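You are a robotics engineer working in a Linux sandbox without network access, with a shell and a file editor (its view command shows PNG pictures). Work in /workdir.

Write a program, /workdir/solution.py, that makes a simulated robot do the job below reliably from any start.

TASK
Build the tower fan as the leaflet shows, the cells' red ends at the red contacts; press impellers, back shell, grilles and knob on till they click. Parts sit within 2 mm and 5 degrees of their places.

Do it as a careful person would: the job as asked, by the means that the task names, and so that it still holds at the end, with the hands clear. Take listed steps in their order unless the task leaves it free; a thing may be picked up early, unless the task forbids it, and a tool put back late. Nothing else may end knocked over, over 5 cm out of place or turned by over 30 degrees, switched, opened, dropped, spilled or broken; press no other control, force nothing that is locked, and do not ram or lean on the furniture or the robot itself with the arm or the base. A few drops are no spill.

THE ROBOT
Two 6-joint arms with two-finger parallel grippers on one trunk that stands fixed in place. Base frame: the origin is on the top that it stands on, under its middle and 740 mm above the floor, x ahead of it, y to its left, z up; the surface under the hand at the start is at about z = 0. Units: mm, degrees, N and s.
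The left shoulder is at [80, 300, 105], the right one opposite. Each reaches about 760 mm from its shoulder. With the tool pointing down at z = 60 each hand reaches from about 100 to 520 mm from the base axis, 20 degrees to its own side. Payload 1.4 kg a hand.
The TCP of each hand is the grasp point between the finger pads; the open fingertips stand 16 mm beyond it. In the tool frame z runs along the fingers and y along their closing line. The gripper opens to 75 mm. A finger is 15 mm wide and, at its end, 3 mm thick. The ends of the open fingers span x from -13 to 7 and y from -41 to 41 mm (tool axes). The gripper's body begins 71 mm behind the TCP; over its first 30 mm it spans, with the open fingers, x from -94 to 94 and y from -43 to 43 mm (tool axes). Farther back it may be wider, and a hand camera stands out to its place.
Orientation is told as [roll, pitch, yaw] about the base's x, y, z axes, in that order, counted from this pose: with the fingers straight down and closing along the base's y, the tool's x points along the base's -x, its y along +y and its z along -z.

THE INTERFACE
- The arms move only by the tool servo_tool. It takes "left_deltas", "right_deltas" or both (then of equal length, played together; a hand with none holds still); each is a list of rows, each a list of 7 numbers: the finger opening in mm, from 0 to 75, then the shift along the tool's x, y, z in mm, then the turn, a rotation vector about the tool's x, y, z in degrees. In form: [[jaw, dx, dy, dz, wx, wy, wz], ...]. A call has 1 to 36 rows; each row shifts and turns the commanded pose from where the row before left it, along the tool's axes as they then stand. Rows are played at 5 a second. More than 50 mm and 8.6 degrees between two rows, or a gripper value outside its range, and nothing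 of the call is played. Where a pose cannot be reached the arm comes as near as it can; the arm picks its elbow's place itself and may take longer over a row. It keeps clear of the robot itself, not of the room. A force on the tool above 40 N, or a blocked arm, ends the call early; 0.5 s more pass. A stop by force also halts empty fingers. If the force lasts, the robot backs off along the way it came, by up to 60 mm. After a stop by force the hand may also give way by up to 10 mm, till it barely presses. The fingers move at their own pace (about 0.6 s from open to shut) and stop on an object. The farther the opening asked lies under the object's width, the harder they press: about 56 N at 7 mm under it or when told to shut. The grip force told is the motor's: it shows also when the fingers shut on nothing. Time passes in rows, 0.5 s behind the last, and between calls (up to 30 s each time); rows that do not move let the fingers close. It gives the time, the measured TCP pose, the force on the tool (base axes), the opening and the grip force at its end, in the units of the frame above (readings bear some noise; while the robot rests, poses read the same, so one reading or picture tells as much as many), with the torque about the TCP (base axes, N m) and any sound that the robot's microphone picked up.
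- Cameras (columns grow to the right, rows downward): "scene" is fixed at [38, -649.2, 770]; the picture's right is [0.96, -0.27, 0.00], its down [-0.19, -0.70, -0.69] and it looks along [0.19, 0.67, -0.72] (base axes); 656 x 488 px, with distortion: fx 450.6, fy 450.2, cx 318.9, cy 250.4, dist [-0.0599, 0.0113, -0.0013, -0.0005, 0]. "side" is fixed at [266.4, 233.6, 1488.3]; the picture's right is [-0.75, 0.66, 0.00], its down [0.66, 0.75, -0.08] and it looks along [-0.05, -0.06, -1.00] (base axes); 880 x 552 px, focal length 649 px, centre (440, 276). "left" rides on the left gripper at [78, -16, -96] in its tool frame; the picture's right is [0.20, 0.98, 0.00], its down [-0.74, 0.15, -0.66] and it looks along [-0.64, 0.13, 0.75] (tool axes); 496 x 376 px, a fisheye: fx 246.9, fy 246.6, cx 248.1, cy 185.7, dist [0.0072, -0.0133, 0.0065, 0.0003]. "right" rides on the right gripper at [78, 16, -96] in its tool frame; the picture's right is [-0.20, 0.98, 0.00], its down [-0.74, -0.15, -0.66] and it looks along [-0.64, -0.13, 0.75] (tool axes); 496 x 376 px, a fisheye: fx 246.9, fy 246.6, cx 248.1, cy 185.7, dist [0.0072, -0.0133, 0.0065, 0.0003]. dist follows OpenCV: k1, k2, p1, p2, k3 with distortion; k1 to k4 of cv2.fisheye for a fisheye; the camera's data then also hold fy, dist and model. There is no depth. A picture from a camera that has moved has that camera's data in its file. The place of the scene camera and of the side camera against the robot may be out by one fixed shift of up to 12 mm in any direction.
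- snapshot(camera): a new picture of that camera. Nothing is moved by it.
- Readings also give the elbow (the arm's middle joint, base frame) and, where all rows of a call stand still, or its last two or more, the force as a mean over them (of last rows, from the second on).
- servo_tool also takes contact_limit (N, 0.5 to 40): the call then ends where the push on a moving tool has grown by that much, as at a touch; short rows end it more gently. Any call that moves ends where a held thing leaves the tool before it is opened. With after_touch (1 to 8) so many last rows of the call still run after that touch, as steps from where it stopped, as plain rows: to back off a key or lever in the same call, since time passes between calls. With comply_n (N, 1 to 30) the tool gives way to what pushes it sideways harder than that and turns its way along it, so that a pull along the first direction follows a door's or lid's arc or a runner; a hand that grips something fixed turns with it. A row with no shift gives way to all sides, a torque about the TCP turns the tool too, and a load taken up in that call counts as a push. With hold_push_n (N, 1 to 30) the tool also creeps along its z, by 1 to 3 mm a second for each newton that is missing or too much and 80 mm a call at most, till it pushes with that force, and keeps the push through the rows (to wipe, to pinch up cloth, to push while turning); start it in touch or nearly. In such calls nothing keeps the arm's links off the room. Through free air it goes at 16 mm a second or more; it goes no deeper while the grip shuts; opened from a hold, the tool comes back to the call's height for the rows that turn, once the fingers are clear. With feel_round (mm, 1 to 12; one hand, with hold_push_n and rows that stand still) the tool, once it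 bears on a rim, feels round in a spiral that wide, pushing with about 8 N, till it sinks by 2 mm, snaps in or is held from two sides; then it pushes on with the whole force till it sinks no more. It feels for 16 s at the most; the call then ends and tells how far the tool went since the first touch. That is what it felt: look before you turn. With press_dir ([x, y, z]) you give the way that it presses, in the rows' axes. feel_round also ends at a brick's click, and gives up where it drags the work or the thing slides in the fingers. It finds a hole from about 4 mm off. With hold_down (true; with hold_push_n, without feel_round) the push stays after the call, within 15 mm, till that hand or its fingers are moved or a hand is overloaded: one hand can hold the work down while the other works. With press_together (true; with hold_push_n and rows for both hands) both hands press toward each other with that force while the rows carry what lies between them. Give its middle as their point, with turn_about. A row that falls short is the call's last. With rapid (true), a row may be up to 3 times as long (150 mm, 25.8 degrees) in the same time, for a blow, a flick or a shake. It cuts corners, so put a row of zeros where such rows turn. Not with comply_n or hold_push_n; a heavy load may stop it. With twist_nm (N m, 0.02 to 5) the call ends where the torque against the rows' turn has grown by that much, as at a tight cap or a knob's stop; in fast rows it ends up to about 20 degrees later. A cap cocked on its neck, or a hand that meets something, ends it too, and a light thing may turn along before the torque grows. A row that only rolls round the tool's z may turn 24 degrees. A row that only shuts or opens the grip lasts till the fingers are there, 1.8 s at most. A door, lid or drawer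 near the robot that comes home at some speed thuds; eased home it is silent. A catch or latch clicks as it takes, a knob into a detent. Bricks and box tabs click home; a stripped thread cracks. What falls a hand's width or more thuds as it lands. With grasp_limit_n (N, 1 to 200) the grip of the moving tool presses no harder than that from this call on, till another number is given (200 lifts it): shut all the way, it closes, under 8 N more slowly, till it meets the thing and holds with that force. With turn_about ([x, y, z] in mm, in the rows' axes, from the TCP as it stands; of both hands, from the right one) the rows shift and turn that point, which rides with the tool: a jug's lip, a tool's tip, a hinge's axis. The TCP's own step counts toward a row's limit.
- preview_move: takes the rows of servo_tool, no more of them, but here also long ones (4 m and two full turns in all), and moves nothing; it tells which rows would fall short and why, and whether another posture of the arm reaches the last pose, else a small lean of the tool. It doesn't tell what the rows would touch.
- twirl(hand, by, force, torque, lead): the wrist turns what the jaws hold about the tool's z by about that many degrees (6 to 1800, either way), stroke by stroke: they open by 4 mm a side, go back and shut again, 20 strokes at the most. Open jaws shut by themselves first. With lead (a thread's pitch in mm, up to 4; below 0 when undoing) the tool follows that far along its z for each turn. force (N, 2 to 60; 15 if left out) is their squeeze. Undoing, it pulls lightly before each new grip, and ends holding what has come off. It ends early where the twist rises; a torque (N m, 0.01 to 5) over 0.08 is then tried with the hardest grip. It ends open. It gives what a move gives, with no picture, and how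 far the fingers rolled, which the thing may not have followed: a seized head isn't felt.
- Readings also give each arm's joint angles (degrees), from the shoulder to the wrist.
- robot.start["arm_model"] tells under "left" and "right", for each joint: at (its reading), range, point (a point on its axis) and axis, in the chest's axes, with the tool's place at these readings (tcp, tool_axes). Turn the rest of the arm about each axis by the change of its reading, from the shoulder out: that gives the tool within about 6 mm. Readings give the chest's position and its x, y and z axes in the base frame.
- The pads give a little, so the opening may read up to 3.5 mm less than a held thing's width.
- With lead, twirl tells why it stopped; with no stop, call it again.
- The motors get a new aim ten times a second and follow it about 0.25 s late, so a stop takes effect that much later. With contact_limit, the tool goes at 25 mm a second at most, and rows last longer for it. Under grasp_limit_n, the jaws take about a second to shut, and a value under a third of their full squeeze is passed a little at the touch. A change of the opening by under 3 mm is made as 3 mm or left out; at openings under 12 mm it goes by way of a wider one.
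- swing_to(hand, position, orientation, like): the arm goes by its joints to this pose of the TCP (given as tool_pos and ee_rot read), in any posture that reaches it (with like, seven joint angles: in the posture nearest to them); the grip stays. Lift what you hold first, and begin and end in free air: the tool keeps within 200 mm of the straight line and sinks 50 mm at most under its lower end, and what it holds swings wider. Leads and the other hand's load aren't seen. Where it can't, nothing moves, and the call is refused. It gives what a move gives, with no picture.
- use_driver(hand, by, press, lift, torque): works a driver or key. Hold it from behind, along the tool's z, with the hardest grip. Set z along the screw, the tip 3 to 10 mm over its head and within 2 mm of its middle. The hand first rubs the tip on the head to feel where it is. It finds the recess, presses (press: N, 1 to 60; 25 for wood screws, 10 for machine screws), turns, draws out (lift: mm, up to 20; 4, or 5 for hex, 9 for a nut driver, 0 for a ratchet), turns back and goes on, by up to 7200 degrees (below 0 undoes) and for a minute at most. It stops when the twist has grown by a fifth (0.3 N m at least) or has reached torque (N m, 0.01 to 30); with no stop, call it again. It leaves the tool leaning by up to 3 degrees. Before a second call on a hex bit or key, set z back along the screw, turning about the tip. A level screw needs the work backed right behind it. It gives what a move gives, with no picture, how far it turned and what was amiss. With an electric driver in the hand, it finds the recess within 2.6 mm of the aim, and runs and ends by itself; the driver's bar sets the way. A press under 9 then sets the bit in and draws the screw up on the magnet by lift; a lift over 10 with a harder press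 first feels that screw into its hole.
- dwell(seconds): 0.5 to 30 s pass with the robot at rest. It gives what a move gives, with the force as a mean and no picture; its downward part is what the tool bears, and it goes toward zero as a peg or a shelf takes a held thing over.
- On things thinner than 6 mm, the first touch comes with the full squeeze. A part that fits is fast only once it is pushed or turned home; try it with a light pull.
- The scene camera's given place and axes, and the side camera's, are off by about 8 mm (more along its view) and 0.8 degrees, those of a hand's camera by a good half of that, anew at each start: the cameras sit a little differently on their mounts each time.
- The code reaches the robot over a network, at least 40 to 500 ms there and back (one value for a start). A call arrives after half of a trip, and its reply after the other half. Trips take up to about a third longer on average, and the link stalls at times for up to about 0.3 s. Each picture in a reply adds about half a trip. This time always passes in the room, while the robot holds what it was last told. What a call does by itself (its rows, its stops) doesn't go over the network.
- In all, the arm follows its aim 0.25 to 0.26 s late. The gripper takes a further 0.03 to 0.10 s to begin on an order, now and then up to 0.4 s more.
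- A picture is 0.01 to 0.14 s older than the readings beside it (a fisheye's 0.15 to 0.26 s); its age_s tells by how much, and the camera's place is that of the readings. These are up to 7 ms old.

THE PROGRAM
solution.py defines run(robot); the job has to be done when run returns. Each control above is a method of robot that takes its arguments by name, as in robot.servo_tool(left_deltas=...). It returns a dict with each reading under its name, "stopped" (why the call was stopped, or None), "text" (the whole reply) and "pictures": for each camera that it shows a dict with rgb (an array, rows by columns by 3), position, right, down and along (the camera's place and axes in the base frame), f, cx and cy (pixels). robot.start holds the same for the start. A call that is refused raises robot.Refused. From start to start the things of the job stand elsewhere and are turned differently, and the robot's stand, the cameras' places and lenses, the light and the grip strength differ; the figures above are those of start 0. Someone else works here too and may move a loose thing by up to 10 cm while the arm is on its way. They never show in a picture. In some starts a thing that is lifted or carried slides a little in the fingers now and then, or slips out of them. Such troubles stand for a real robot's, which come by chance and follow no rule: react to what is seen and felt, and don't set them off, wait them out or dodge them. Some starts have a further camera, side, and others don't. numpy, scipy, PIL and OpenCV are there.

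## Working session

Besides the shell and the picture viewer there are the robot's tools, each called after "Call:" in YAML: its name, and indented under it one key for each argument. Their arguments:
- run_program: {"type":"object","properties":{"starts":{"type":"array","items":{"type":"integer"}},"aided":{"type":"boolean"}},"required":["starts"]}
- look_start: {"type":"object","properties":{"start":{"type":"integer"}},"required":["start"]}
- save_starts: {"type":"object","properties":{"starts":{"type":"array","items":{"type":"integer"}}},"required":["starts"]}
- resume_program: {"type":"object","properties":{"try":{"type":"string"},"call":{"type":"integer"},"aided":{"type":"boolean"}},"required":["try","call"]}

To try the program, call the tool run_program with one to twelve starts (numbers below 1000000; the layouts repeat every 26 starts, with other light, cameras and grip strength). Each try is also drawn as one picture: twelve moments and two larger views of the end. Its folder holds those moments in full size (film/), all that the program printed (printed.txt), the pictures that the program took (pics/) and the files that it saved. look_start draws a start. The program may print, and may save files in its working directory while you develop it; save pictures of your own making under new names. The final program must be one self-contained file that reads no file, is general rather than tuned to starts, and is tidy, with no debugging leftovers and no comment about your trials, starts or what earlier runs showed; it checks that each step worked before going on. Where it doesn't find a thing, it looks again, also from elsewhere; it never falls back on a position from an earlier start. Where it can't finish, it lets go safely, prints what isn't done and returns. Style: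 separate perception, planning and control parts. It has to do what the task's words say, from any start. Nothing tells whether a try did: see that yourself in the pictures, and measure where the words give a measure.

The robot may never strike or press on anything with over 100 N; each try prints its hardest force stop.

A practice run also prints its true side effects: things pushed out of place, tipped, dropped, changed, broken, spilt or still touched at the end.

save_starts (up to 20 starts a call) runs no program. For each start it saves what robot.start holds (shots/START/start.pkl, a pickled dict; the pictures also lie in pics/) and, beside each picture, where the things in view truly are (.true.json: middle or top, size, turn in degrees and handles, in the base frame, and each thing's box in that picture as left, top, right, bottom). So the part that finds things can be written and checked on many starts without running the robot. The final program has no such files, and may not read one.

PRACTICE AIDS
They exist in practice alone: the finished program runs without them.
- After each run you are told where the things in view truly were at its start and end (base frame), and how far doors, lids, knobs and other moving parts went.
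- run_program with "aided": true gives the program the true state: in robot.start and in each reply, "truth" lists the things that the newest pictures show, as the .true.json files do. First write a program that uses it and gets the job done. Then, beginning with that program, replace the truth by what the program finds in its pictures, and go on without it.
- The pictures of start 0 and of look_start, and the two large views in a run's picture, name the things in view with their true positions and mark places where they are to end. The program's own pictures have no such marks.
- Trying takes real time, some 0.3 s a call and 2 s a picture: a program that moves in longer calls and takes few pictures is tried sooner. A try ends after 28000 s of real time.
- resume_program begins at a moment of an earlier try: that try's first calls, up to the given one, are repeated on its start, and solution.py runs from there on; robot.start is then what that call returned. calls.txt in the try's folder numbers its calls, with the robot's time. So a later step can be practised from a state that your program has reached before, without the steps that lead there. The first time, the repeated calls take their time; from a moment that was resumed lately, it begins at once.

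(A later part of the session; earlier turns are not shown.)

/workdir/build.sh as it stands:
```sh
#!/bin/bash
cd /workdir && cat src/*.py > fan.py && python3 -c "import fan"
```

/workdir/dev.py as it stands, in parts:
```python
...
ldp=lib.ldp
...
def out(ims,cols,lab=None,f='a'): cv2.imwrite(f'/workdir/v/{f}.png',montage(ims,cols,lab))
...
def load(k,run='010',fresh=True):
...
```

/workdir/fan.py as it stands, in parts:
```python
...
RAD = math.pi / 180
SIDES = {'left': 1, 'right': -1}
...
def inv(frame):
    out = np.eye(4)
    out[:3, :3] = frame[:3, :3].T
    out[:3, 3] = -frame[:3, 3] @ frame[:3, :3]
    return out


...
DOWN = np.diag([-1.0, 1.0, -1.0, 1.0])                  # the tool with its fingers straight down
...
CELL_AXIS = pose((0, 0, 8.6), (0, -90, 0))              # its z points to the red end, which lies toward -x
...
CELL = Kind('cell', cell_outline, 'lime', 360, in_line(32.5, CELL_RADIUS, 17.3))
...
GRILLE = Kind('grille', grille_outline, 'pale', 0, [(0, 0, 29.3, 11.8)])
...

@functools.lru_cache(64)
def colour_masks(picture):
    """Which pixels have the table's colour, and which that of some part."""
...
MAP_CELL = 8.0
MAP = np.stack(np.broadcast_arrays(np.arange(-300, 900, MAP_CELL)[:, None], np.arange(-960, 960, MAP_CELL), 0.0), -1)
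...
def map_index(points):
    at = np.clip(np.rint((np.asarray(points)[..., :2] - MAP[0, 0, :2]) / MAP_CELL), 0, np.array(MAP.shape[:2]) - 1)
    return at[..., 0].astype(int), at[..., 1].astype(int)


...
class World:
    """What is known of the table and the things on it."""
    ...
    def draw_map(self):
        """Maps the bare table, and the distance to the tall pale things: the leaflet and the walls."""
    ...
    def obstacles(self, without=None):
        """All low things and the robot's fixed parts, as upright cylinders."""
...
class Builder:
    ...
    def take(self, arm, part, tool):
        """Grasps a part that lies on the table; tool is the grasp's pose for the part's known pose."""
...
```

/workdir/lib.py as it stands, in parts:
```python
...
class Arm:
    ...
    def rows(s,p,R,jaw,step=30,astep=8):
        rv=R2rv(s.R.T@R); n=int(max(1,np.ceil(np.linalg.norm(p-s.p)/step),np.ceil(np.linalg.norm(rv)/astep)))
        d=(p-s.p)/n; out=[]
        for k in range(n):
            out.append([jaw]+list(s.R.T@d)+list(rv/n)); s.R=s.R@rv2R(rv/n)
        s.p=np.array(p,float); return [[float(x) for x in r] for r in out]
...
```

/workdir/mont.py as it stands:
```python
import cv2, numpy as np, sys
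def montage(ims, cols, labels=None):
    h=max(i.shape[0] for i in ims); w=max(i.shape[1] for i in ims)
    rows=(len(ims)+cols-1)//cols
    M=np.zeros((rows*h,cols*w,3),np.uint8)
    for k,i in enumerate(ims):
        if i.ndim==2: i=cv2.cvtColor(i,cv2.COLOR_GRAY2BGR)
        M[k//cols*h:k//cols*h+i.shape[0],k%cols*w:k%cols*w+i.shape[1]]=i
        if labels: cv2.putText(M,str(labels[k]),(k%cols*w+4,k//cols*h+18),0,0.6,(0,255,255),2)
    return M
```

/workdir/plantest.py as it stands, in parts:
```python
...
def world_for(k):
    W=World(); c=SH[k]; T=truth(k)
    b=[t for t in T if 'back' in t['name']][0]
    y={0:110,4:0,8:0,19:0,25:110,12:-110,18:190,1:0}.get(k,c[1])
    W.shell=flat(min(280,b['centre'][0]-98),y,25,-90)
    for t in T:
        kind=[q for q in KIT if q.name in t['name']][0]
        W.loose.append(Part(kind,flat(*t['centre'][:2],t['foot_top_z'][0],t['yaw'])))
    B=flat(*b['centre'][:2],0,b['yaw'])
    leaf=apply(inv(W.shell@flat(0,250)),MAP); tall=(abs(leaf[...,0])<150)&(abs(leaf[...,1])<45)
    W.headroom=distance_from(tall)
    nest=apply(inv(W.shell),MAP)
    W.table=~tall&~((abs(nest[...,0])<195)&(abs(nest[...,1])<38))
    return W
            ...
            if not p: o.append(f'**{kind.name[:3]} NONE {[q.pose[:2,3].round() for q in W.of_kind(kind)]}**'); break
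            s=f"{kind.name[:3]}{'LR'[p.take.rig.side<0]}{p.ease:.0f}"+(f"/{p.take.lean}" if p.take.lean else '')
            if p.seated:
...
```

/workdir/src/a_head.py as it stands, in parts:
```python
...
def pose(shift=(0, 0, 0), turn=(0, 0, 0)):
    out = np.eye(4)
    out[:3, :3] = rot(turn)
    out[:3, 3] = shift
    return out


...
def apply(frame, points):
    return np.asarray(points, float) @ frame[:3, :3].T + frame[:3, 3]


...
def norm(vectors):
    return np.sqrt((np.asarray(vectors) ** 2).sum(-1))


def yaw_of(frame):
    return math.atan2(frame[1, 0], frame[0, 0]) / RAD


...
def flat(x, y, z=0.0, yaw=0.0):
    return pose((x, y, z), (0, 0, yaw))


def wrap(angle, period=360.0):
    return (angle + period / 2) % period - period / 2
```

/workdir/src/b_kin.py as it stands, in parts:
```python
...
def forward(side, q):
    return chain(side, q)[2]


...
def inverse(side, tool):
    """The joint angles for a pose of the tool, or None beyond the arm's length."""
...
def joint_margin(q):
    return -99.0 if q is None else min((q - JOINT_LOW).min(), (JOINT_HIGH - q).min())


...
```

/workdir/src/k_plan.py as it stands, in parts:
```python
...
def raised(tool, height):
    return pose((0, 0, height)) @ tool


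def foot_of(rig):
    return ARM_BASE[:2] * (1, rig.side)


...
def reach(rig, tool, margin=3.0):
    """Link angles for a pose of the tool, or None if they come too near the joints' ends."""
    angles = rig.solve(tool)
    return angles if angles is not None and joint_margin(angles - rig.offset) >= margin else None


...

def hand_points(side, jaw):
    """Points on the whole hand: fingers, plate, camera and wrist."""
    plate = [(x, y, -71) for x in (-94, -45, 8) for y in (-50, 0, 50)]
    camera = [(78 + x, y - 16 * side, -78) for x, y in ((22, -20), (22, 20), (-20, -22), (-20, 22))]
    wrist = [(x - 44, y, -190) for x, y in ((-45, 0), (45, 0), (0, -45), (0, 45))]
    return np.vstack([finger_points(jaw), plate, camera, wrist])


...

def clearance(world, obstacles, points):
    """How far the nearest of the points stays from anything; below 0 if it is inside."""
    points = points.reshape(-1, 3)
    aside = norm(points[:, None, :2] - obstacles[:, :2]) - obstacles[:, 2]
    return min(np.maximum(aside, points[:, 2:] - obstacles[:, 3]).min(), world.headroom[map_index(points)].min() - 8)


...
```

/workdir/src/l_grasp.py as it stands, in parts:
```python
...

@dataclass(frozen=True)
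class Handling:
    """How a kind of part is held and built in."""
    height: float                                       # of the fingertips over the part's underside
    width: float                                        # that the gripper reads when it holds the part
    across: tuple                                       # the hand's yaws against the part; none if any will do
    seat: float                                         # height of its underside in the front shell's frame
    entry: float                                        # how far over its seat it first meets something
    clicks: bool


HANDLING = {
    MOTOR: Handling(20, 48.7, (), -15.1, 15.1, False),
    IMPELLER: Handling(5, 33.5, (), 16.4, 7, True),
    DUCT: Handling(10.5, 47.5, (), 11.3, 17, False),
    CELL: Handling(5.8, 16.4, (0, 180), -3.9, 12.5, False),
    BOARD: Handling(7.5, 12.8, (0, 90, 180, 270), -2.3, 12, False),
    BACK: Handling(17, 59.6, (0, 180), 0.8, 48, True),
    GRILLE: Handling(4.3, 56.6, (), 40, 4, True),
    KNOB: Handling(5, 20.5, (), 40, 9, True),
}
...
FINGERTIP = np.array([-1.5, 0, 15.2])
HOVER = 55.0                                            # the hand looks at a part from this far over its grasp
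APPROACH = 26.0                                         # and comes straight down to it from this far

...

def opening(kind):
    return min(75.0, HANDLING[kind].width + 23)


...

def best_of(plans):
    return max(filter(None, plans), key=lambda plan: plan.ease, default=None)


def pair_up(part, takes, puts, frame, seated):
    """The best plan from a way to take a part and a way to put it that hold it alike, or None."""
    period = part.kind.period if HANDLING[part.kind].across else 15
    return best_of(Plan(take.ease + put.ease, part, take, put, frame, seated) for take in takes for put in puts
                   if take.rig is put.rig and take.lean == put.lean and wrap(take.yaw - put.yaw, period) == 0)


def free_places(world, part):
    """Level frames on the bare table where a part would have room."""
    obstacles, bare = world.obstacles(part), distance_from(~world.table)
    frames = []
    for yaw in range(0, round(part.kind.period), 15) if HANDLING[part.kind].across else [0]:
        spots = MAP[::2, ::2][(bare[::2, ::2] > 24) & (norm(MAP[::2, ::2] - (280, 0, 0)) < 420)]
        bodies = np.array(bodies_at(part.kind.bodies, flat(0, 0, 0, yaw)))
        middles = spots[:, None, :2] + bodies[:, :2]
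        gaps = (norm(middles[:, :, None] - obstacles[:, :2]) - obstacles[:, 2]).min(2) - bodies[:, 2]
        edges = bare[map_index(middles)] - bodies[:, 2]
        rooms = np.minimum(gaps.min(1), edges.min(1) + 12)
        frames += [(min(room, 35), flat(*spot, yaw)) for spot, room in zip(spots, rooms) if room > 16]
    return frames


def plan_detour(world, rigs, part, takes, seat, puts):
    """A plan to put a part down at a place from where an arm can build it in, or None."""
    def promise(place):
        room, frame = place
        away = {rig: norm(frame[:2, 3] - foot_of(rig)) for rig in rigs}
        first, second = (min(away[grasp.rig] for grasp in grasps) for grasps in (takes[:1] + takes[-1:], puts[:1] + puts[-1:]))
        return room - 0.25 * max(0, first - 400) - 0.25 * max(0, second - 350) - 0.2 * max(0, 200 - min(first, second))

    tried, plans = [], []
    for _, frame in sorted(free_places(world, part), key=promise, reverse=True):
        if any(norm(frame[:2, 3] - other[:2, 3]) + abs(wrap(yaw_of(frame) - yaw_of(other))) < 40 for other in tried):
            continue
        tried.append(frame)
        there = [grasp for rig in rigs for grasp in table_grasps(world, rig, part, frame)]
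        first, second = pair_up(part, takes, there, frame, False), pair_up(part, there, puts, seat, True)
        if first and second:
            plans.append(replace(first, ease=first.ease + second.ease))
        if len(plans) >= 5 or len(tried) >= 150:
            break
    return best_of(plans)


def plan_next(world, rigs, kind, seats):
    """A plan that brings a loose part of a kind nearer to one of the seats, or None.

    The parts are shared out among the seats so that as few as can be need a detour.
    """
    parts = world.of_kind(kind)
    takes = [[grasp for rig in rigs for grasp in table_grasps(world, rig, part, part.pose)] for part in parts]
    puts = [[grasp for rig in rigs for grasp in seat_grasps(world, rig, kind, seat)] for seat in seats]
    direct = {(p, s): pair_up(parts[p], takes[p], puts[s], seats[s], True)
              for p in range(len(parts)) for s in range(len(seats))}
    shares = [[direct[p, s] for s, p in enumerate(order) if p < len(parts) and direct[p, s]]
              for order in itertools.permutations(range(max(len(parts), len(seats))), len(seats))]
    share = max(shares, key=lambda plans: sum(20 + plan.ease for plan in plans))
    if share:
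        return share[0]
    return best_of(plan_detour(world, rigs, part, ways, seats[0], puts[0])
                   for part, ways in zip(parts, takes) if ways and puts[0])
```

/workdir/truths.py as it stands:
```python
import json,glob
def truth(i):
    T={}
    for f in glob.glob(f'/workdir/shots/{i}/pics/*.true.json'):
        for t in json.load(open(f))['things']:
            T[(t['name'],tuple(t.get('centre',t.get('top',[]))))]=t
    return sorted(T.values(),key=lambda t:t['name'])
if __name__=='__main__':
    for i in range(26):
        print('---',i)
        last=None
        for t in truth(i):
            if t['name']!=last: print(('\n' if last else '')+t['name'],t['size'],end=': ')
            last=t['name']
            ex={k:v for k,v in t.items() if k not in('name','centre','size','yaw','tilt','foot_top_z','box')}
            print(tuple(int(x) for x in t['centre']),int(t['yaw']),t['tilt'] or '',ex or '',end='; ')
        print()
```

View /workdir/v/a.png

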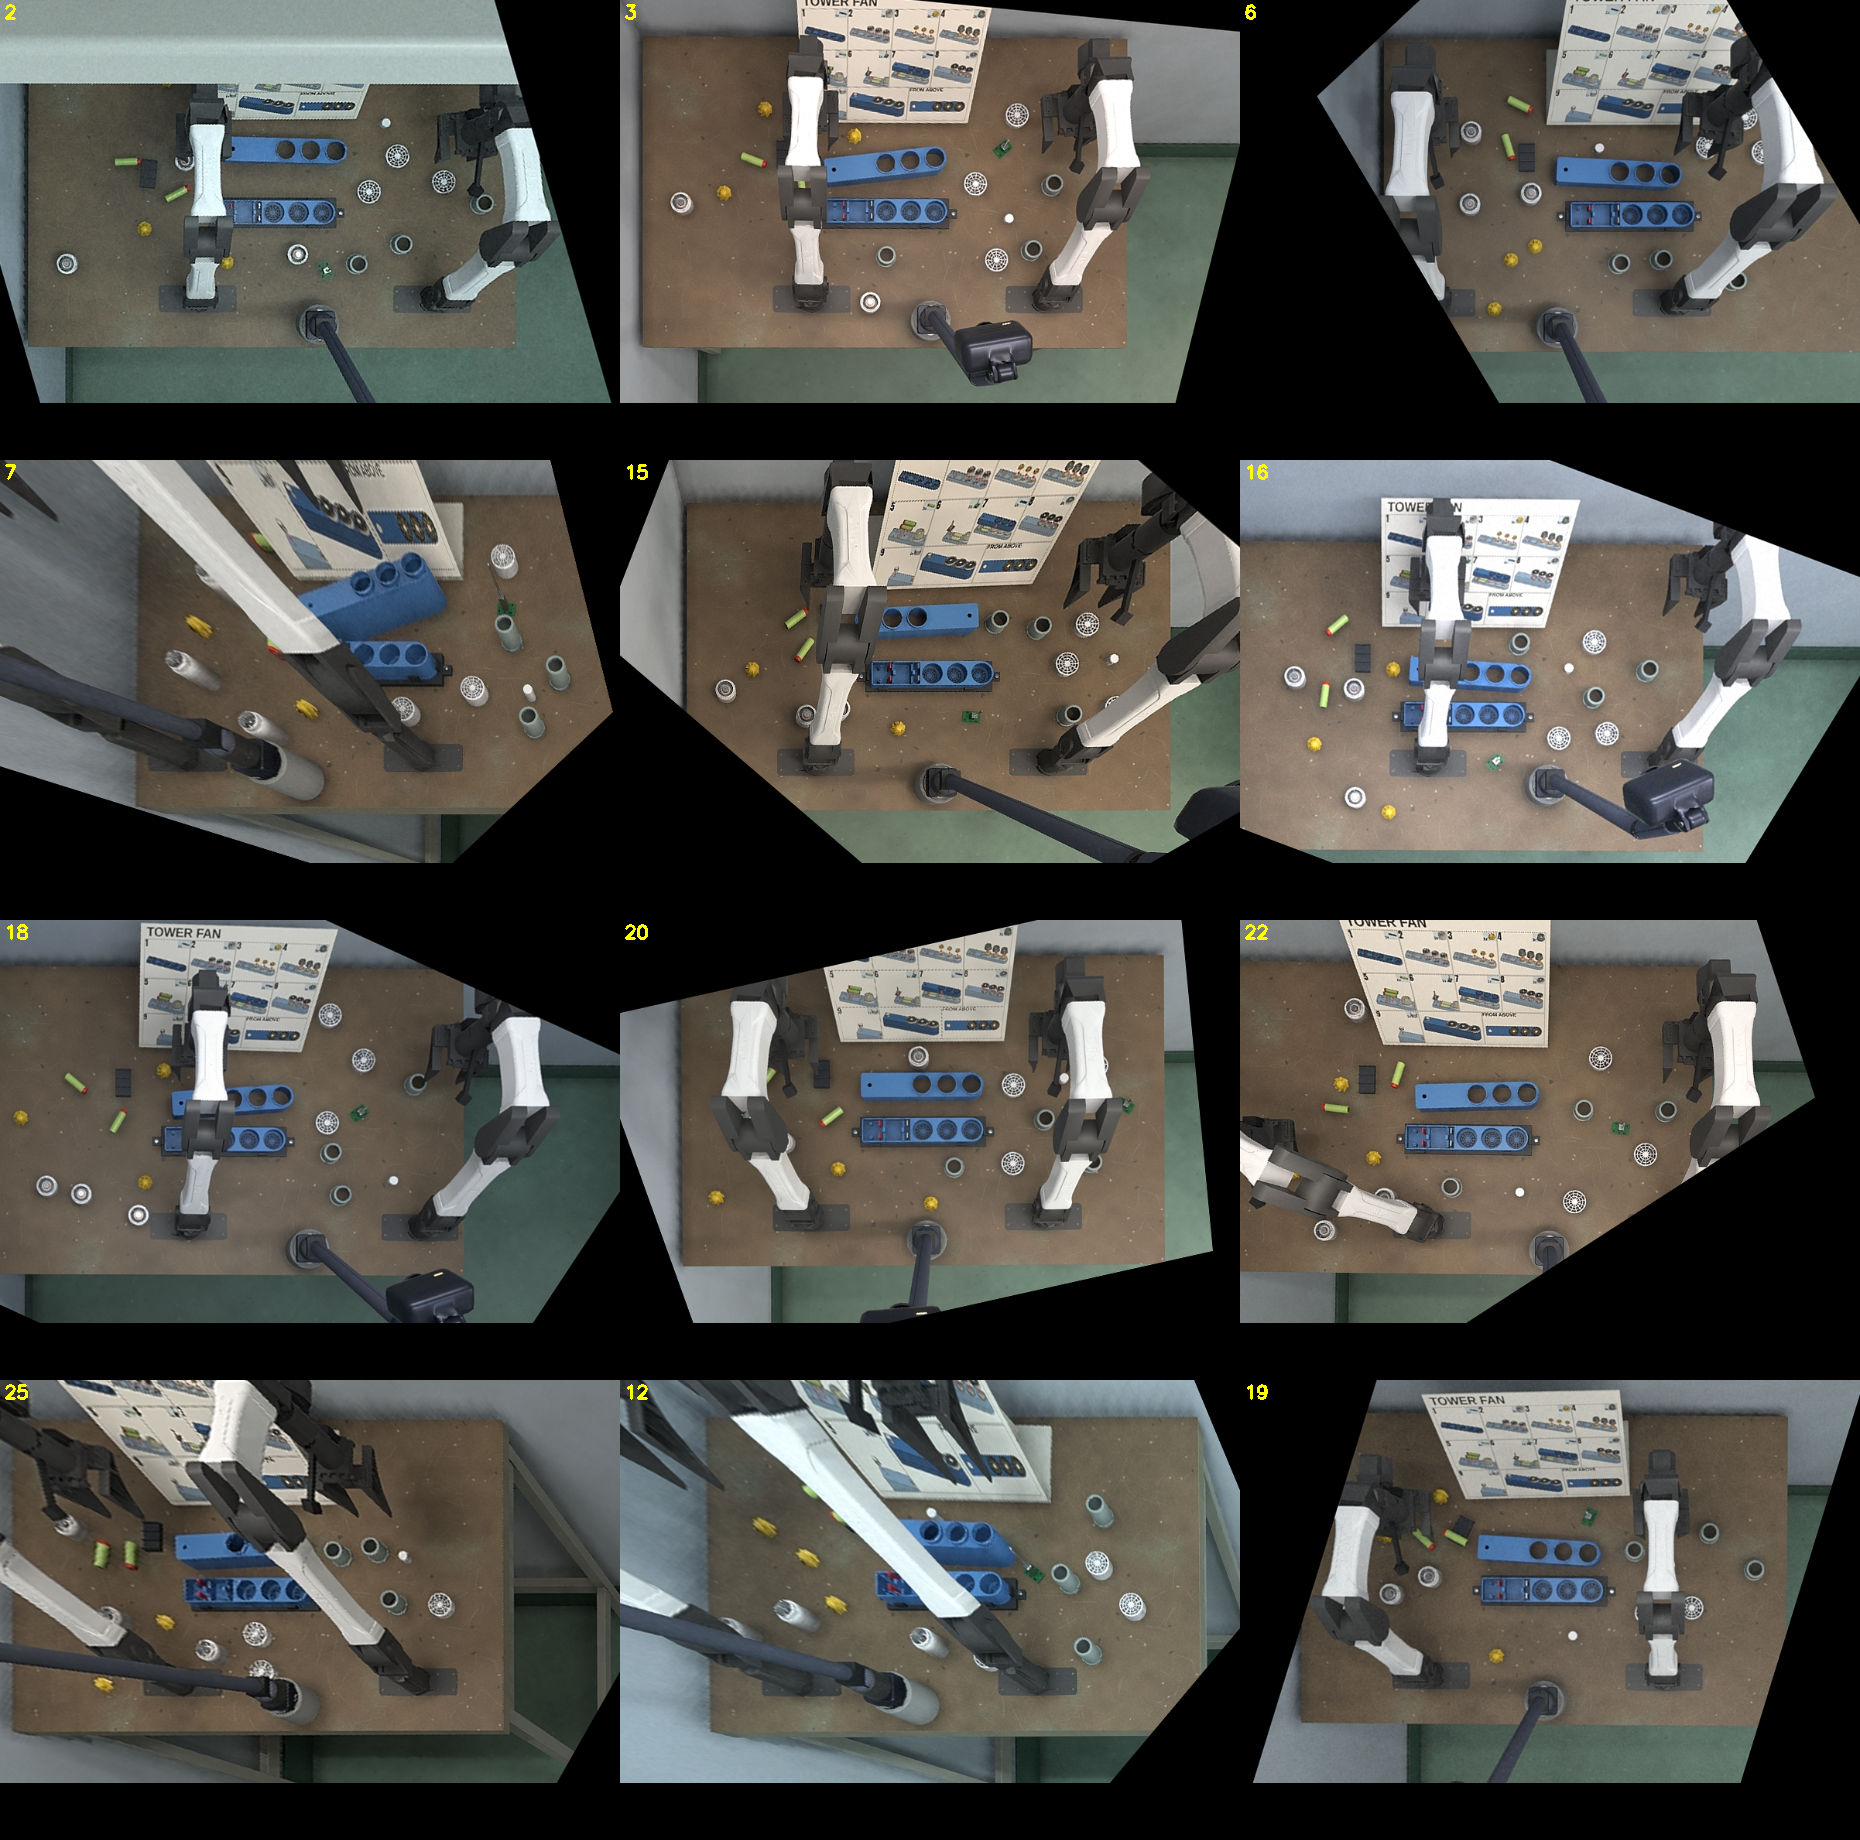

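```bash
cd /workdir; cat > t.py <<'E'
from dev import *
for k,ox,oy,(a,b,c,d) in ((19,1240,1380,((1423,1395),(1620,1390),(1463,1499),(1628,1493))),(18,0,920,((141,923),(337,929),(139,1049),(302,1052)))):
    p=ldp(f'shots/{k}/start.pkl')['pictures']['side']; o=np.array(p['position'])
    w=lambda u: np.array([1100-260-(u[1]-oy)*1042/403,800-(u[0]-ox)*1602/620,0])
    A,B,C,D=map(w,(a,b,c,d)); s=norm(C-D)/norm(A-B); top=o+s*((A+B)/2-o)
    print(k,o,'foot',C,D,norm(C-D),'top',top,'lean',math.degrees(math.atan2(top[0]-(C+D)[0]/2,top[2])))
E
python3 t.py
```

```text
19 [ 111.4 -317.8 1517. ] foot [532.31 223.8    0.  ] [ 547.83 -202.54    0.  ] 426.62087224207403 top [694.78   9.33 245.99] lean 32.166933207322586
18 [-115.5  432.6 1472.6] foot [506.46 440.84   0.  ] [498.7   19.67   0.  ] 421.24239148555995 top [665.99 224.63 248.3 ] lean 33.34924830236993
```

```bash
cd /workdir; export OMP_NUM_THREADS=1; python3 - <<'E'
s=open('/workdir/src/k_plan.py').read()
s=s.replace("""    return min(np.maximum(aside, points[:, 2:] - obstacles[:, 3]).min(), world.headroom[map_index(points)].min() - 8)
""","""    to_tall = world.headroom[map_index(points - np.outer(points[:, 2], (LEAFLET_SLOPE, 0, 0)))]
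    return min(np.maximum(aside, points[:, 2:] - obstacles[:, 3]).min(), to_tall.min() - 8)
""")
s=s.replace("def clearance(","LEAFLET_SLOPE = 0.45                                    # the leaflet leans away from the robot by more than this\n\n\ndef clearance(")
open('/workdir/src/k_plan.py','w').write(s)
s=open('/workdir/src/l_grasp.py').read()
s=s.replace("(norm(MAP[::2, ::2] - (280, 0, 0)) < 420)]","(abs(MAP[::2, ::2] - (280, 0, 0)) < (200, 480, 1)).all(2)]")
open('/workdir/src/l_grasp.py','w').write(s)
s=open('/workdir/plantest.py').read()
s=s.replace("flat(0,250)),MAP); tall=(abs(leaf[...,0])<150)&(abs(leaf[...,1])<45)","flat(0,330)),MAP); tall=(abs(leaf[...,0])<213)&(abs(leaf[...,1])<90)")
s=s.replace("{0:110,","{2:110,3:110,6:-190,7:-190,11:-190,15:0,20:0,14:0,22:200,21:200,23:-110,10:160,0:110,")
open('/workdir/plantest.py','w').write(s)
E
./build.sh; python3 plantest.py $(seq 0 12) > o1.txt & python3 plantest.py $(seq 13 25) > o2.txt; wait; cat o1.txt o2.txt
```

```text
0 10s celL30/16 [boaR80[ 468 -158]>[84 80]] [knoR83[ 396 -222]>[132  48]]
1 10s [bacR78[345  -4]>[ 324 -400]] knoR32/16
2 7s **imp NONE [array([618., 383.])]** [knoR81[ 508 -176]>[132  48]]
3 7s impL32/16 [boaR80[ 448 -192]>[84 80]] knoL25/24
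4 7s boaR31/16 knoR30/16
5 7s
6 6s motL26/24 [motL81[486 211]>[164 -64]] **cel NONE [array([561.,  87.])]** griR31/16
7 7s motL26/24 [motL81[469 173]>[132 -80]] impL24/24 **cel NONE [array([587.,  72.])]** griR26/24
8 7s celL31/16 knoR29/16
9 7s **imp NONE [array([586., 342.])]** ducR32/16 boaL16/24 [knoR82[ 290 -210]>[132  48]]
10 5s impL27/24 celL18/24 knoL22/24
11 6s motL25/24 impL24/24 celL12/24
12 6s motL26/24 impL27/24 impR26/24
13 7s [knoR83[ 302 -207]>[132  48]]
14 6s motL32/16 **duc NONE [array([ 603., -266.])]** knoR29/16
15 11s **imp NONE [array([632., 257.])]** [bacL76[412  54]>[404 288]] knoR29/16
16 7s
17 7s celL20 boaR31/16 knoR28/16
18 9s impL28/16 boaL22/24 **gri NONE [array([607., -63.])]** knoL26/24
19 9s boaR31/16
20 8s motL32/16 [celL79[422 409]>[ 84 -96]] boaR32/16 knoR30/16
21 7s
22 9s **mot NONE [array([601., 495.])]** [boaR81[ 314 -180]>[180  16]]
23 11s impL27/24 impR26/24 [celL65/24[525 141]>[148  80]] griR30/16
24 8s [boaR80[ 450 -117]>[180  80]]
25 6s [knoR83[ 375 -274]>[132  48]]
```

```bash
cd /workdir; export OMP_NUM_THREADS=1; python3 - <<'E'
s=open('/workdir/src/l_grasp.py').read()
a=s.index("@dataclass(frozen=True)\nclass Grasp"); b=s.index("@dataclass(frozen=True)\nclass Plan")
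s=s[:a]+'''@dataclass(frozen=True)
class Grasp:
    """A way for an arm to hold a part."""
    rig: Rig
    yaw: float                                          # of the hand against the part
    lean: float                                         # of the fingers, about their closing line
    roll: float                                         # of the hand round a cell's axis
    ease: float = 0.0

    def tool(self, kind, frame):
        """The tool's pose on a part that lies at a level frame."""
        height = HANDLING[kind].height + 4 * math.sin(self.lean * RAD)
        rolled = CELL_AXIS @ flat(0, 0, 0, self.roll) @ inv(CELL_AXIS)
        return frame @ rolled @ flat(0, 0, height, self.yaw) @ DOWN @ pose(turn=(0, -self.lean, 0)) @ pose(-FINGERTIP)

    def opening(self, kind):
        return min(75.0, HANDLING[kind].width + 23 - 0.45 * abs(self.roll))


'''+s[b:]
a=s.index("def opening(kind)"); b=s.index("def best_of")
s=s[:a]+'''def rated(world, grasp, tool, rise, points, obstacles):
    """The grasp with its ease, for a tool that comes straight down by rise to a pose; None if it can't."""
    tools, margin = [raised(tool, rise), tool], 12
    for angles in (reach(grasp.rig, tool) for tool in tools):
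        if angles is None:
            return None
        margin = min(margin, joint_margin(angles - grasp.rig.offset))
    room = clearance(world, obstacles, np.vstack([apply(tool, points) for tool in tools]))
    ease = min(room, 15) + 0.5 * margin - 0.3 * grasp.lean - 0.4 * abs(grasp.roll) - 0.02 * abs(angles[5])
    return replace(grasp, ease=ease) if room > -2 else None


def all_grasps(rigs, kind, rolls=(0,)):
    yaws = HANDLING[kind].across or range(0, 360, 15)
    return [Grasp(*way) for way in itertools.product(rigs, yaws, (0, 8, 16, 24, 32), rolls)]


def table_grasps(world, rigs, part, frame):
    """The ways to take a part from a frame on the table, or to put it there."""
    kind, obstacles = part.kind, world.obstacles(part)
    rolls = (0, -10, 10, -20, 20) if kind is CELL and frame[2, 3] == 0 else (0,)
    barred = part.barred if frame is part.pose else []
    grasps = [rated(world, grasp, grasp.tool(kind, frame), APPROACH, hand_points(grasp.rig.side, grasp.opening(kind)),
                    obstacles) for grasp in all_grasps(rigs, kind, rolls)
              if not any(other.rig is grasp.rig and abs(wrap(other.yaw - grasp.yaw)) < 25 for other in barred)]
    return list(filter(None, grasps))


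def seat_grasps(world, rigs, kind, seat):
    """The ways to hold a part while it is built in. The fingers have most room at the shell's sides."""
    obstacles, found = world.obstacles(), []
    for grasp in all_grasps(rigs, kind):
        off_line, points = abs(wrap(grasp.yaw, 180)), hand_points(grasp.rig.side, HANDLING[kind].width)
        if off_line <= (30 if kind is GRILLE else 90) and grasp.lean <= 16:
            grasp = rated(world, grasp, grasp.tool(kind, world.shell @ seat), HANDLING[kind].entry + 6,
                          points[points[:, 2] < -50], obstacles)
            found += [replace(grasp, ease=grasp.ease - 0.06 * off_line)] if grasp else []
    return found


'''+s[b:]
s=s.replace("there = [grasp for rig in rigs for grasp in table_grasps(world, rig, part, frame)]","there = table_grasps(world, rigs, part, frame)")
s=s.replace("takes = [[grasp for rig in rigs for grasp in table_grasps(world, rig, part, part.pose)] for part in parts]","takes = [table_grasps(world, rigs, part, part.pose) for part in parts]")
s=s.replace("puts = [[grasp for rig in rigs for grasp in seat_grasps(world, rig, kind, seat)] for seat in seats]","puts = [seat_grasps(world, rigs, kind, seat) for seat in seats]")
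s=s.replace("APPROACH = 26.0","APPROACH = 20.0")
s=s.replace("""        away = {rig: norm(frame[:2, 3] - foot_of(rig)) for rig in rigs}
        first, second = (min(away[grasp.rig] for grasp in grasps) for grasps in (takes[:1] + takes[-1:], puts[:1] + puts[-1:]))
""","""        first, second = (min(norm(frame[:2, 3] - foot_of(rig)) for rig in arms) for arms in (takers, builders))
""").replace("""    tried, plans = [], []
""","""    takers, builders = ({grasp.rig for grasp in grasps} for grasps in (takes, puts))
    tried, plans = [], []
""")
s=s.replace("first, second = pair_up(part, takes, there, frame, False), pair","first, second = pair_up(part, takes, there, frame, False), pair")
open('/workdir/src/l_grasp.py','w').write(s)
s=open('/workdir/src/k_plan.py').read()
s=s.replace("def hand_points(","@functools.lru_cache(64)\ndef hand_points(")
open('/workdir/src/k_plan.py','w').write(s)
s=open('/workdir/plantest.py').read()
s=s.replace("if p.take.lean else '')","if p.take.lean else '')+(f\"r{p.take.roll}\" if p.take.roll else '')")
open('/workdir/plantest.py','w').write(s)
E
./build.sh; python3 plantest.py $(seq 0 12) > o1.txt & python3 plantest.py $(seq 13 25) > o2.txt; wait; cat o1.txt o2.txt
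```

```text
0 8s celL30/16 [boaR80[ 468 -158]>[84 80]] [knoR83[ 396 -222]>[132  48]]
1 9s [bacR78[345  -4]>[ 324 -400]] knoR32/16
2 9s [impL49/32[618 383]>[164 128]] [knoR81[ 508 -176]>[132  48]]
3 8s impL32/16 [boaR80[ 448 -192]>[84 80]] [knoR83[ 265 -206]>[132  48]]
4 7s boaR31/16 knoR30/16
5 7s
6 11s [motL82[307 214]>[164 -64]] [motL81[486 211]>[164 -64]] celL31/16 griR31/16
7 15s [motL82[255 241]>[ 84 -96]] [motL81[469 173]>[132 -80]] [impL82[383 259]>[148 -32]] [celL51/32r-20[587  72]>[164 -80]] [griR68/24[ 548 -510]>[116 -64]]
8 5s knoR29/16
9 9s **imp NONE [array([586., 342.])]** ducR32/16 [boaR75/8[464 -55]>[196 128]] [knoR82[ 290 -210]>[132  48]]
10 14s [impL68/24[403 696]>[244 400]] [celL63/24[558 530]>[180 128]] [knoR82[ 244 -220]>[132  48]]
11 9s [motL82[237 335]>[148  80]] [impL82[472 270]>[148 -32]] celL23/16r20
12 10s [motL82[213 275]>[164 -80]] [impL83[367 269]>[148 -32]] [impL83[444 376]>[148 -32]]
13 9s [knoR83[ 302 -207]>[132  48]]
14 5s motL32/16 [ducR45/32[ 603 -266]>[ 260 -352]] knoR29/16
15 8s **imp NONE [array([632., 257.])]** [bacL77[412  54]>[404 288]] knoR29/16
16 6s
17 7s celL20 boaR31/16 knoR28/16
18 8s impL29/16 [boaR80[ 356 -141]>[132 112]] **gri NONE [array([607., -63.])]** [knoR82[ 179 -226]>[132  48]]
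19 6s boaR31/16
20 6s motL32/16 boaR32/16 knoR30/16
21 7s
22 9s [motL63/32[601 495]>[308 448]] [boaR80[ 314 -180]>[196 -16]]
23 11s [impL82[346 142]>[164  32]] [impL82[494 246]>[132  64]] [celL65/24[525 141]>[84 80]]
24 7s [boaR80[ 450 -117]>[164 112]]
25 8s [knoR83[ 375 -274]>[132  48]]
```

```bash
cd /workdir; export OMP_NUM_THREADS=1; cat > t.py <<'E'
from plantest import *
for k,xy in ((9,(586,342)),(15,(632,257)),(18,(607,-63)),(2,(618,383))):
    W=world_for(k); rigs=[Rig(s,np.array([.5,25,75,81,89.3,.7])) for s in (1,-1)]
    p=min(W.loose,key=lambda p:norm(p.pose[:2,3]-xy)); print(k,p.kind.name,'shell',W.shell[:2,3],'headroom',W.headroom[map_index(p.pose[:3,3])])
    R=[]
    for rig in rigs:
      for lean in (8,16,24,32,40,48):
        for yaw in range(0,360,15):
            g=Grasp(rig,yaw,lean,0); T=g.tool(p.kind,p.pose); a=[reach(rig,raised(T,h)) for h in (0,20)]
            if a[0] is None or a[1] is None: continue
            pts=hand_points(rig.side,g.opening(p.kind)); P=apply(T,pts)
            R.append((round(clearance(W,W.obstacles(p),P),1),rig.side,lean,round(wrap(yaw+yaw_of(p.pose))),round(a[1][2]),round(P[20+20:,2].min())))
    print(sorted(R,reverse=True)[:12])
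E
python3 t.py
```

```text
9 impeller shell [280.   130.01] headroom 8.0
[(np.float32(-8.0), 1, 48, 69, 59, -5), (np.float32(-8.0), 1, 48, 54, 79, -5), (np.float32(-8.0), 1, 48, 39, 91, -5), (np.float32(-8.0), 1, 48, 24, 99, -5), (np.float32(-8.0), 1, 48, 9, 102, -5), (np.float32(-8.0), 1, 48, -6, 101, -5), (np.float32(-8.0), 1, 48, -21, 96, -5), (np.float32(-8.0), 1, 48, -36, 87, -5), (np.float32(-8.0), 1, 48, -51, 73, -5), (np.float32(-8.0), 1, 48, -66, 48, -5), (np.float32(-8.0), 1, 40, 69, 52, 14), (np.float32(-8.0), 1, 40, 54, 70, 14)]
15 impeller shell [280.   0.] headroom 48.0
[(np.float32(16.0), 1, 48, -62, 45, -5), (np.float32(8.0), 1, 48, -47, 68, -5), (np.float32(0.0), 1, 48, -32, 79, -5), (np.float32(-8.0), 1, 48, 43, 62, -5), (np.float32(-8.0), 1, 48, 28, 76, -5), (np.float32(-8.0), 1, 48, 13, 84, -5), (np.float32(-8.0), 1, 48, -2, 87, -5), (np.float32(-8.0), 1, 48, -17, 85, -5), (np.float32(-8.0), 1, 40, 43, 47, 14), (np.float32(-8.0), 1, 40, 28, 62, 14), (np.float32(-8.0), 1, 40, 13, 70, 14), (np.float32(-8.0), 1, 40, -2, 73, 14)]
18 grille shell [279. 190.] headroom 48.0
[(np.float32(24.0), -1, 48, 73, 45, -6), (np.float32(16.0), -1, 48, 58, 65, -6), (np.float32(8.0), -1, 48, 43, 74, -6), (np.float32(3.2), -1, 40, 58, 47, 13), (np.float32(-8.0), 1, 48, -17, 42, -6), (np.float32(-8.0), 1, 48, -32, 47, -6), (np.float32(-8.0), 1, 48, -47, 44, -6), (np.float32(-8.0), -1, 48, 28, 78, -6), (np.float32(-8.0), -1, 48, 13, 77, -6), (np.float32(-8.0), -1, 48, -2, 71, -6), (np.float32(-8.0), -1, 48, -17, 59, -6), (np.float32(-8.0), -1, 40, 43, 58, 13)]
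2 impeller shell [280. 110.] headroom 64.0
[(np.float32(16.0), 1, 48, -42, 63, -5), (np.float32(8.0), 1, 48, -12, 86, -5), (np.float32(8.0), 1, 48, -27, 78, -5), (np.float32(8.0), 1, 40, -42, 50, 14), (np.float32(0.0), 1, 48, 3, 90, -5), (np.float32(0.0), 1, 40, 3, 77, 14), (np.float32(0.0), 1, 40, -12, 73, 14), (np.float32(0.0), 1, 40, -27, 65, 14), (np.float32(0.0), 1, 32, 3, 59, 32), (np.float32(0.0), 1, 32, -12, 56, 32), (np.float32(-8.0), 1, 48, 63, 56, -5), (np.float32(-8.0), 1, 48, 48, 74, -5)]
```

```bash
cd /workdir; export OMP_NUM_THREADS=1; cat >> dev.py <<'E'
def mapim(W,truth=(),s=4):
    im=np.where(W.table[...,None],(90,120,150),(40,40,40)).astype(np.uint8); im[W.headroom<=0]=(220,220,220)
    im=cv2.resize(im[::-1,::-1].copy(),None,fx=s,fy=s,interpolation=cv2.INTER_NEAREST)
    px=lambda x,y:(int((MAP.shape[1]-.5-(y-MAP[0,0,1])/MAP_CELL)*s),int((MAP.shape[0]-.5-(x-MAP[0,0,0])/MAP_CELL)*s))
    for x,y,r,t in W.obstacles(): cv2.circle(im,px(x,y),int(r/MAP_CELL*s),(0,255,0),1)
    for t in truth: cv2.circle(im,px(*t['centre'][:2]),3,(0,0,255),-1)
    return im
E
cat > t.py <<'E'
from dev import *
from truths import truth
ims=[]
for k in (0,5,9):
    rigs,V,D=load(k,'012',False); W=World(); W.views=V[:20]; W.shell=D['shell']; W.draw_map(); ims.append(mapim(W,truth(k)))
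p=ldp('shots/9/start.pkl')['pictures']['left']; ims.append(cv2.resize(p['rgb'][:,:,::-1],(790,600)));ims[-1]=cv2.copyMakeBorder(ims[-1],0,0,0,170,0)
out(ims,2,['0','5','9','9 left'])
E
python3 t.py
```

```text
(no output)
```

View /workdir/v/a.png

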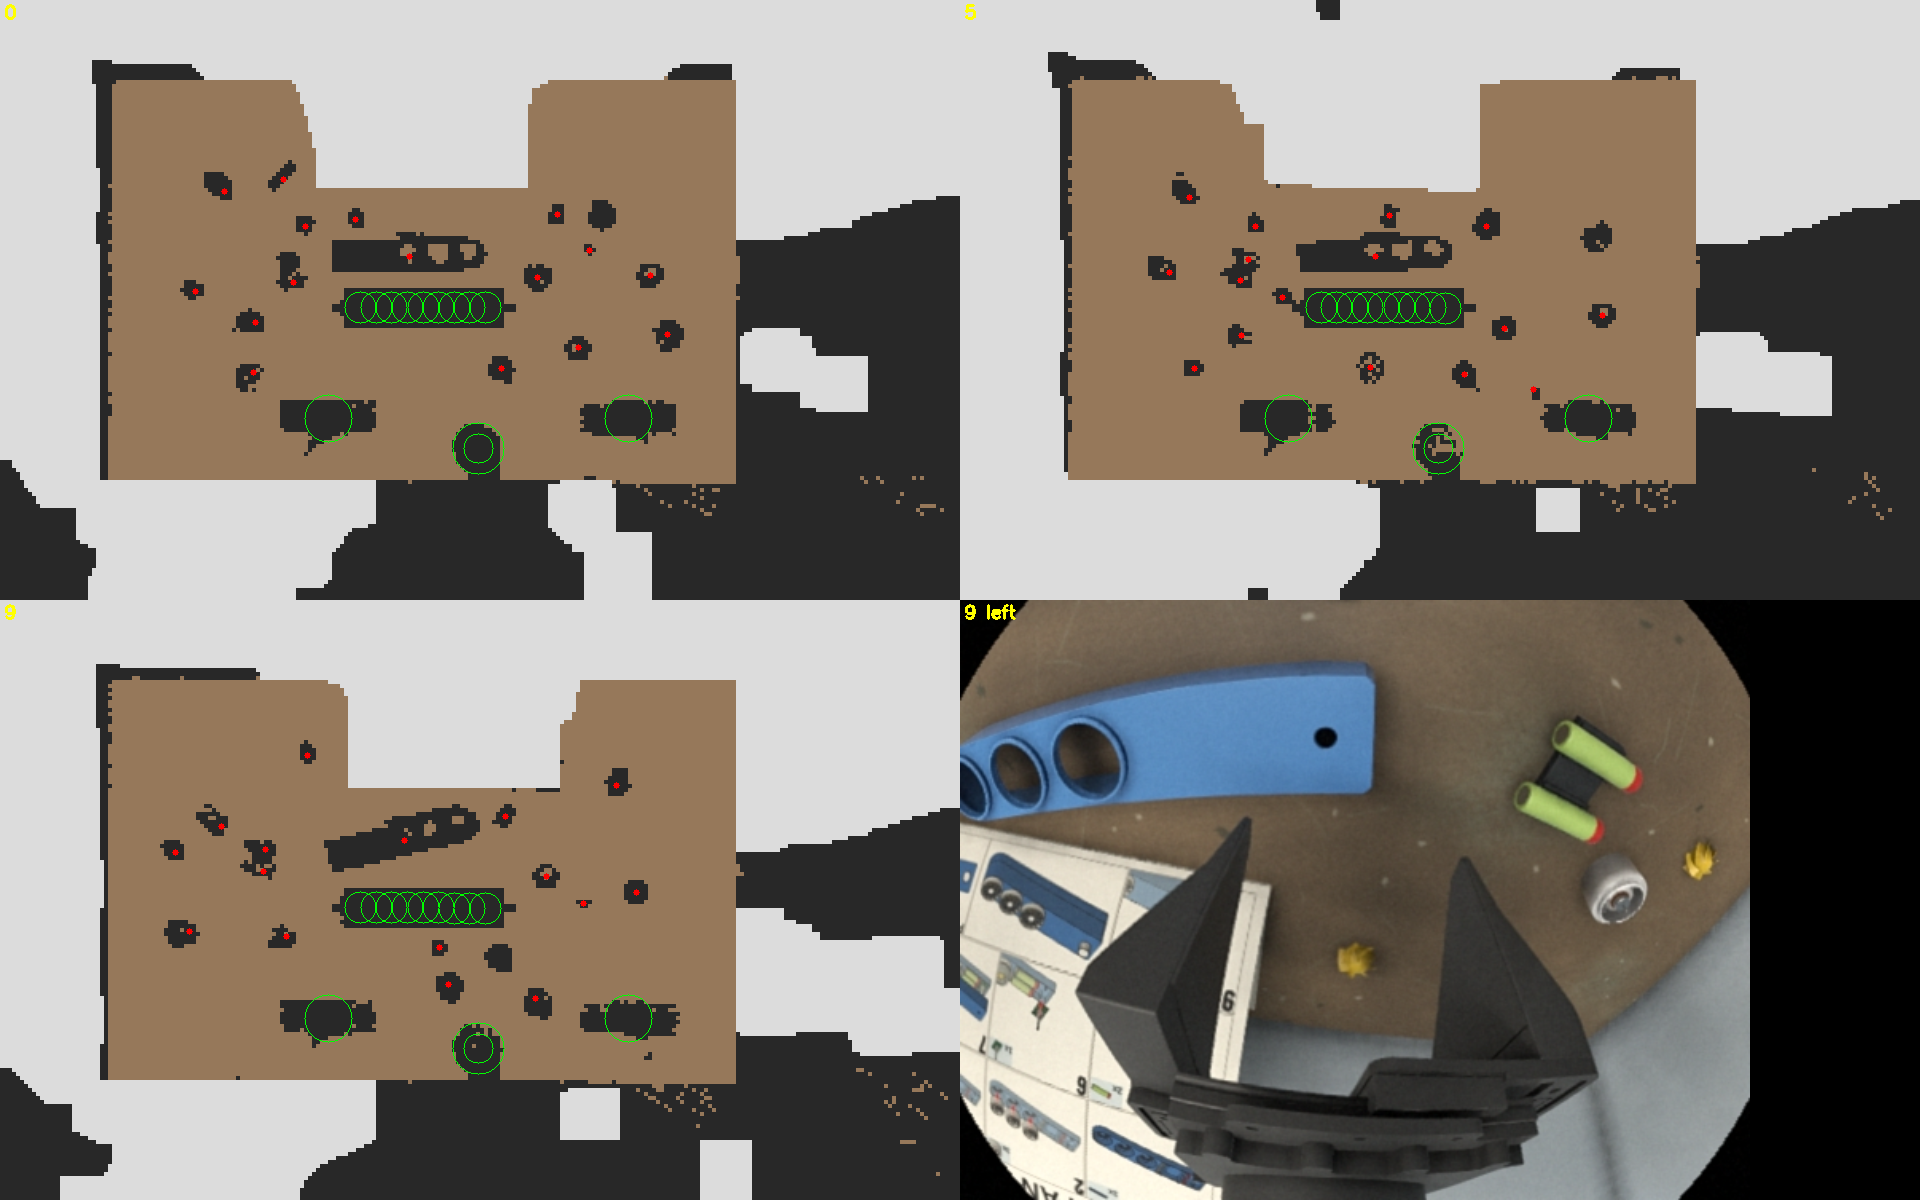

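```bash
cd /workdir; export OMP_NUM_THREADS=1; cat > t.py <<'E'
from dev import *
R=[]
for k in (0,5,9):
    C=ldp(f'runs/012_start{k}/log.pkl')['calls']; last={}
    for c in C:
        if 'aim' not in c: continue
        h=c['h']; rows=c['args'][h+'_deltas']
        if h in last and abs(c['reply'][h+'_ft_force'][2])<4.2:
            T=forward(SIDES[h],c['aim']); A=[c['aim']]
            for r in rows[::-1]:
                T=T@inv(pose(r[1:4],r[4:7])); a=inverse(SIDES[h],T)
                if a is None: break
                A.append(a)
            A=np.array(A[::-1]); d=np.diff(A,axis=0); rest=0
            while len(d)>1 and abs(d[-1]).max()<.01: d=d[:-1]; rest+=1
            for j in range(6):
                dq=c['q'][j]-last[h][j]
                if len(d)>=2 and abs(dq)>.25 and (np.sign(d[-2:,j])==np.sign(dq)).all(): R.append((k,SIDES[h],j,np.sign(dq),abs(dq),abs(d[-1,j]),rest,(c['aim'][j]-c['q'][j])*np.sign(dq),len(d)))
        last[h]=c['q']
R=np.array(R)
for j in range(6):
    print('J',j+1)
    for s in (1,-1):
        o=[]
        for a,b in ((0,.15),(.15,.3),(.3,.6),(.6,1.2),(1.2,2.5),(2.5,9)):
            m=(R[:,2]==j)&(R[:,3]==s)&(R[:,5]>=a)&(R[:,5]<b)
            o.append('%3d %.2f±%.2f'%(m.sum(),np.median(R[m,7]),1.48*np.median(abs(R[m,7]-np.median(R[m,7])))) if m.sum()>3 else ' '*13)
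        print('  ',s,' | '.join(o))
for j in range(6):
    print(j+1,[('%.2f/%.2f'%tuple(np.median(R[(R[:,0]==k)&(R[:,1]==h)&(R[:,2]==j)&(R[:,3]==s),7]) for s in (1,-1))) for k in (0,5,9) for h in (1,-1)])
E
python3 t.py 2>/dev/null
```

```text
J 1
   1  12 0.25±0.14 |               |               |  14 0.37±0.10 |  18 0.40±0.16 |  18 0.19±0.17
   -1  17 0.33±0.16 |   7 0.46±0.08 |   4 0.08±0.27 |   9 0.42±0.14 |   6 0.37±0.11 |  38 0.38±0.29
J 2
   1  29 0.73±0.25 |  25 0.96±0.20 |  21 1.10±0.17 |  24 0.78±0.30 |  16 1.28±0.23 |  22 0.96±0.22
   -1  14 0.74±0.25 |  11 1.07±0.28 |  30 0.95±0.26 |  19 1.04±0.34 |  19 0.93±0.33 |  19 -0.73±0.47
J 3
   1               |  20 0.62±0.20 | 114 0.72±0.27 |  34 0.77±0.31 |  60 0.75±0.28 |  15 0.72±0.31
   -1   8 0.93±0.35 |   6 1.04±0.27 |   6 1.13±0.18 |   7 1.06±0.25 |  71 1.19±0.41 |  34 1.27±0.60
J 4
   1  22 0.47±0.14 |  13 0.80±0.27 |  10 0.53±0.12 |  15 0.79±0.29 |  35 0.85±0.27 |  44 0.81±0.44
   -1  11 0.50±0.10 |   9 0.64±0.21 | 109 0.66±0.25 |  59 0.61±0.29 |  47 0.69±0.25 |   4 0.71±0.69
J 5
   1  52 0.63±0.21 |   8 0.65±0.14 |   7 0.63±0.14 |               |  19 0.80±0.48 |   4 -0.49±0.13
   -1  34 0.57±0.19 |   7 0.79±0.29 |               |               |   5 0.75±0.14 |              
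J 6
   1  17 0.58±0.19 |   6 0.66±0.38 |               |   5 0.80±0.25 |  20 1.02±0.50 |  19 0.76±0.20
   -1  12 0.49±0.18 |               |   5 0.66±0.03 |               |   9 0.53±0.30 |  51 0.63±0.29
1 ['0.36/0.22', '0.30/0.29', '0.43/0.37', '0.31/0.46', '0.16/0.42', '0.37/0.46']
2 ['0.91/0.90', '0.96/0.77', '0.85/0.97', '0.87/0.88', '0.99/0.91', '1.07/0.91']
3 ['0.91/0.97', '0.79/1.21', '0.67/1.41', '0.60/1.16', '0.67/1.06', '0.62/1.27']
4 ['0.62/0.81', '0.77/0.52', '1.00/0.54', '0.80/0.75', '0.51/0.69', '0.83/0.69']
5 ['0.73/0.58', '0.62/0.38', '0.67/0.79', '0.56/0.60', '0.67/0.63', '0.49/0.68']
6 ['0.51/0.53', '0.60/0.63', '0.73/0.32', '1.13/0.94', '0.83/0.66', '0.63/0.67']
```

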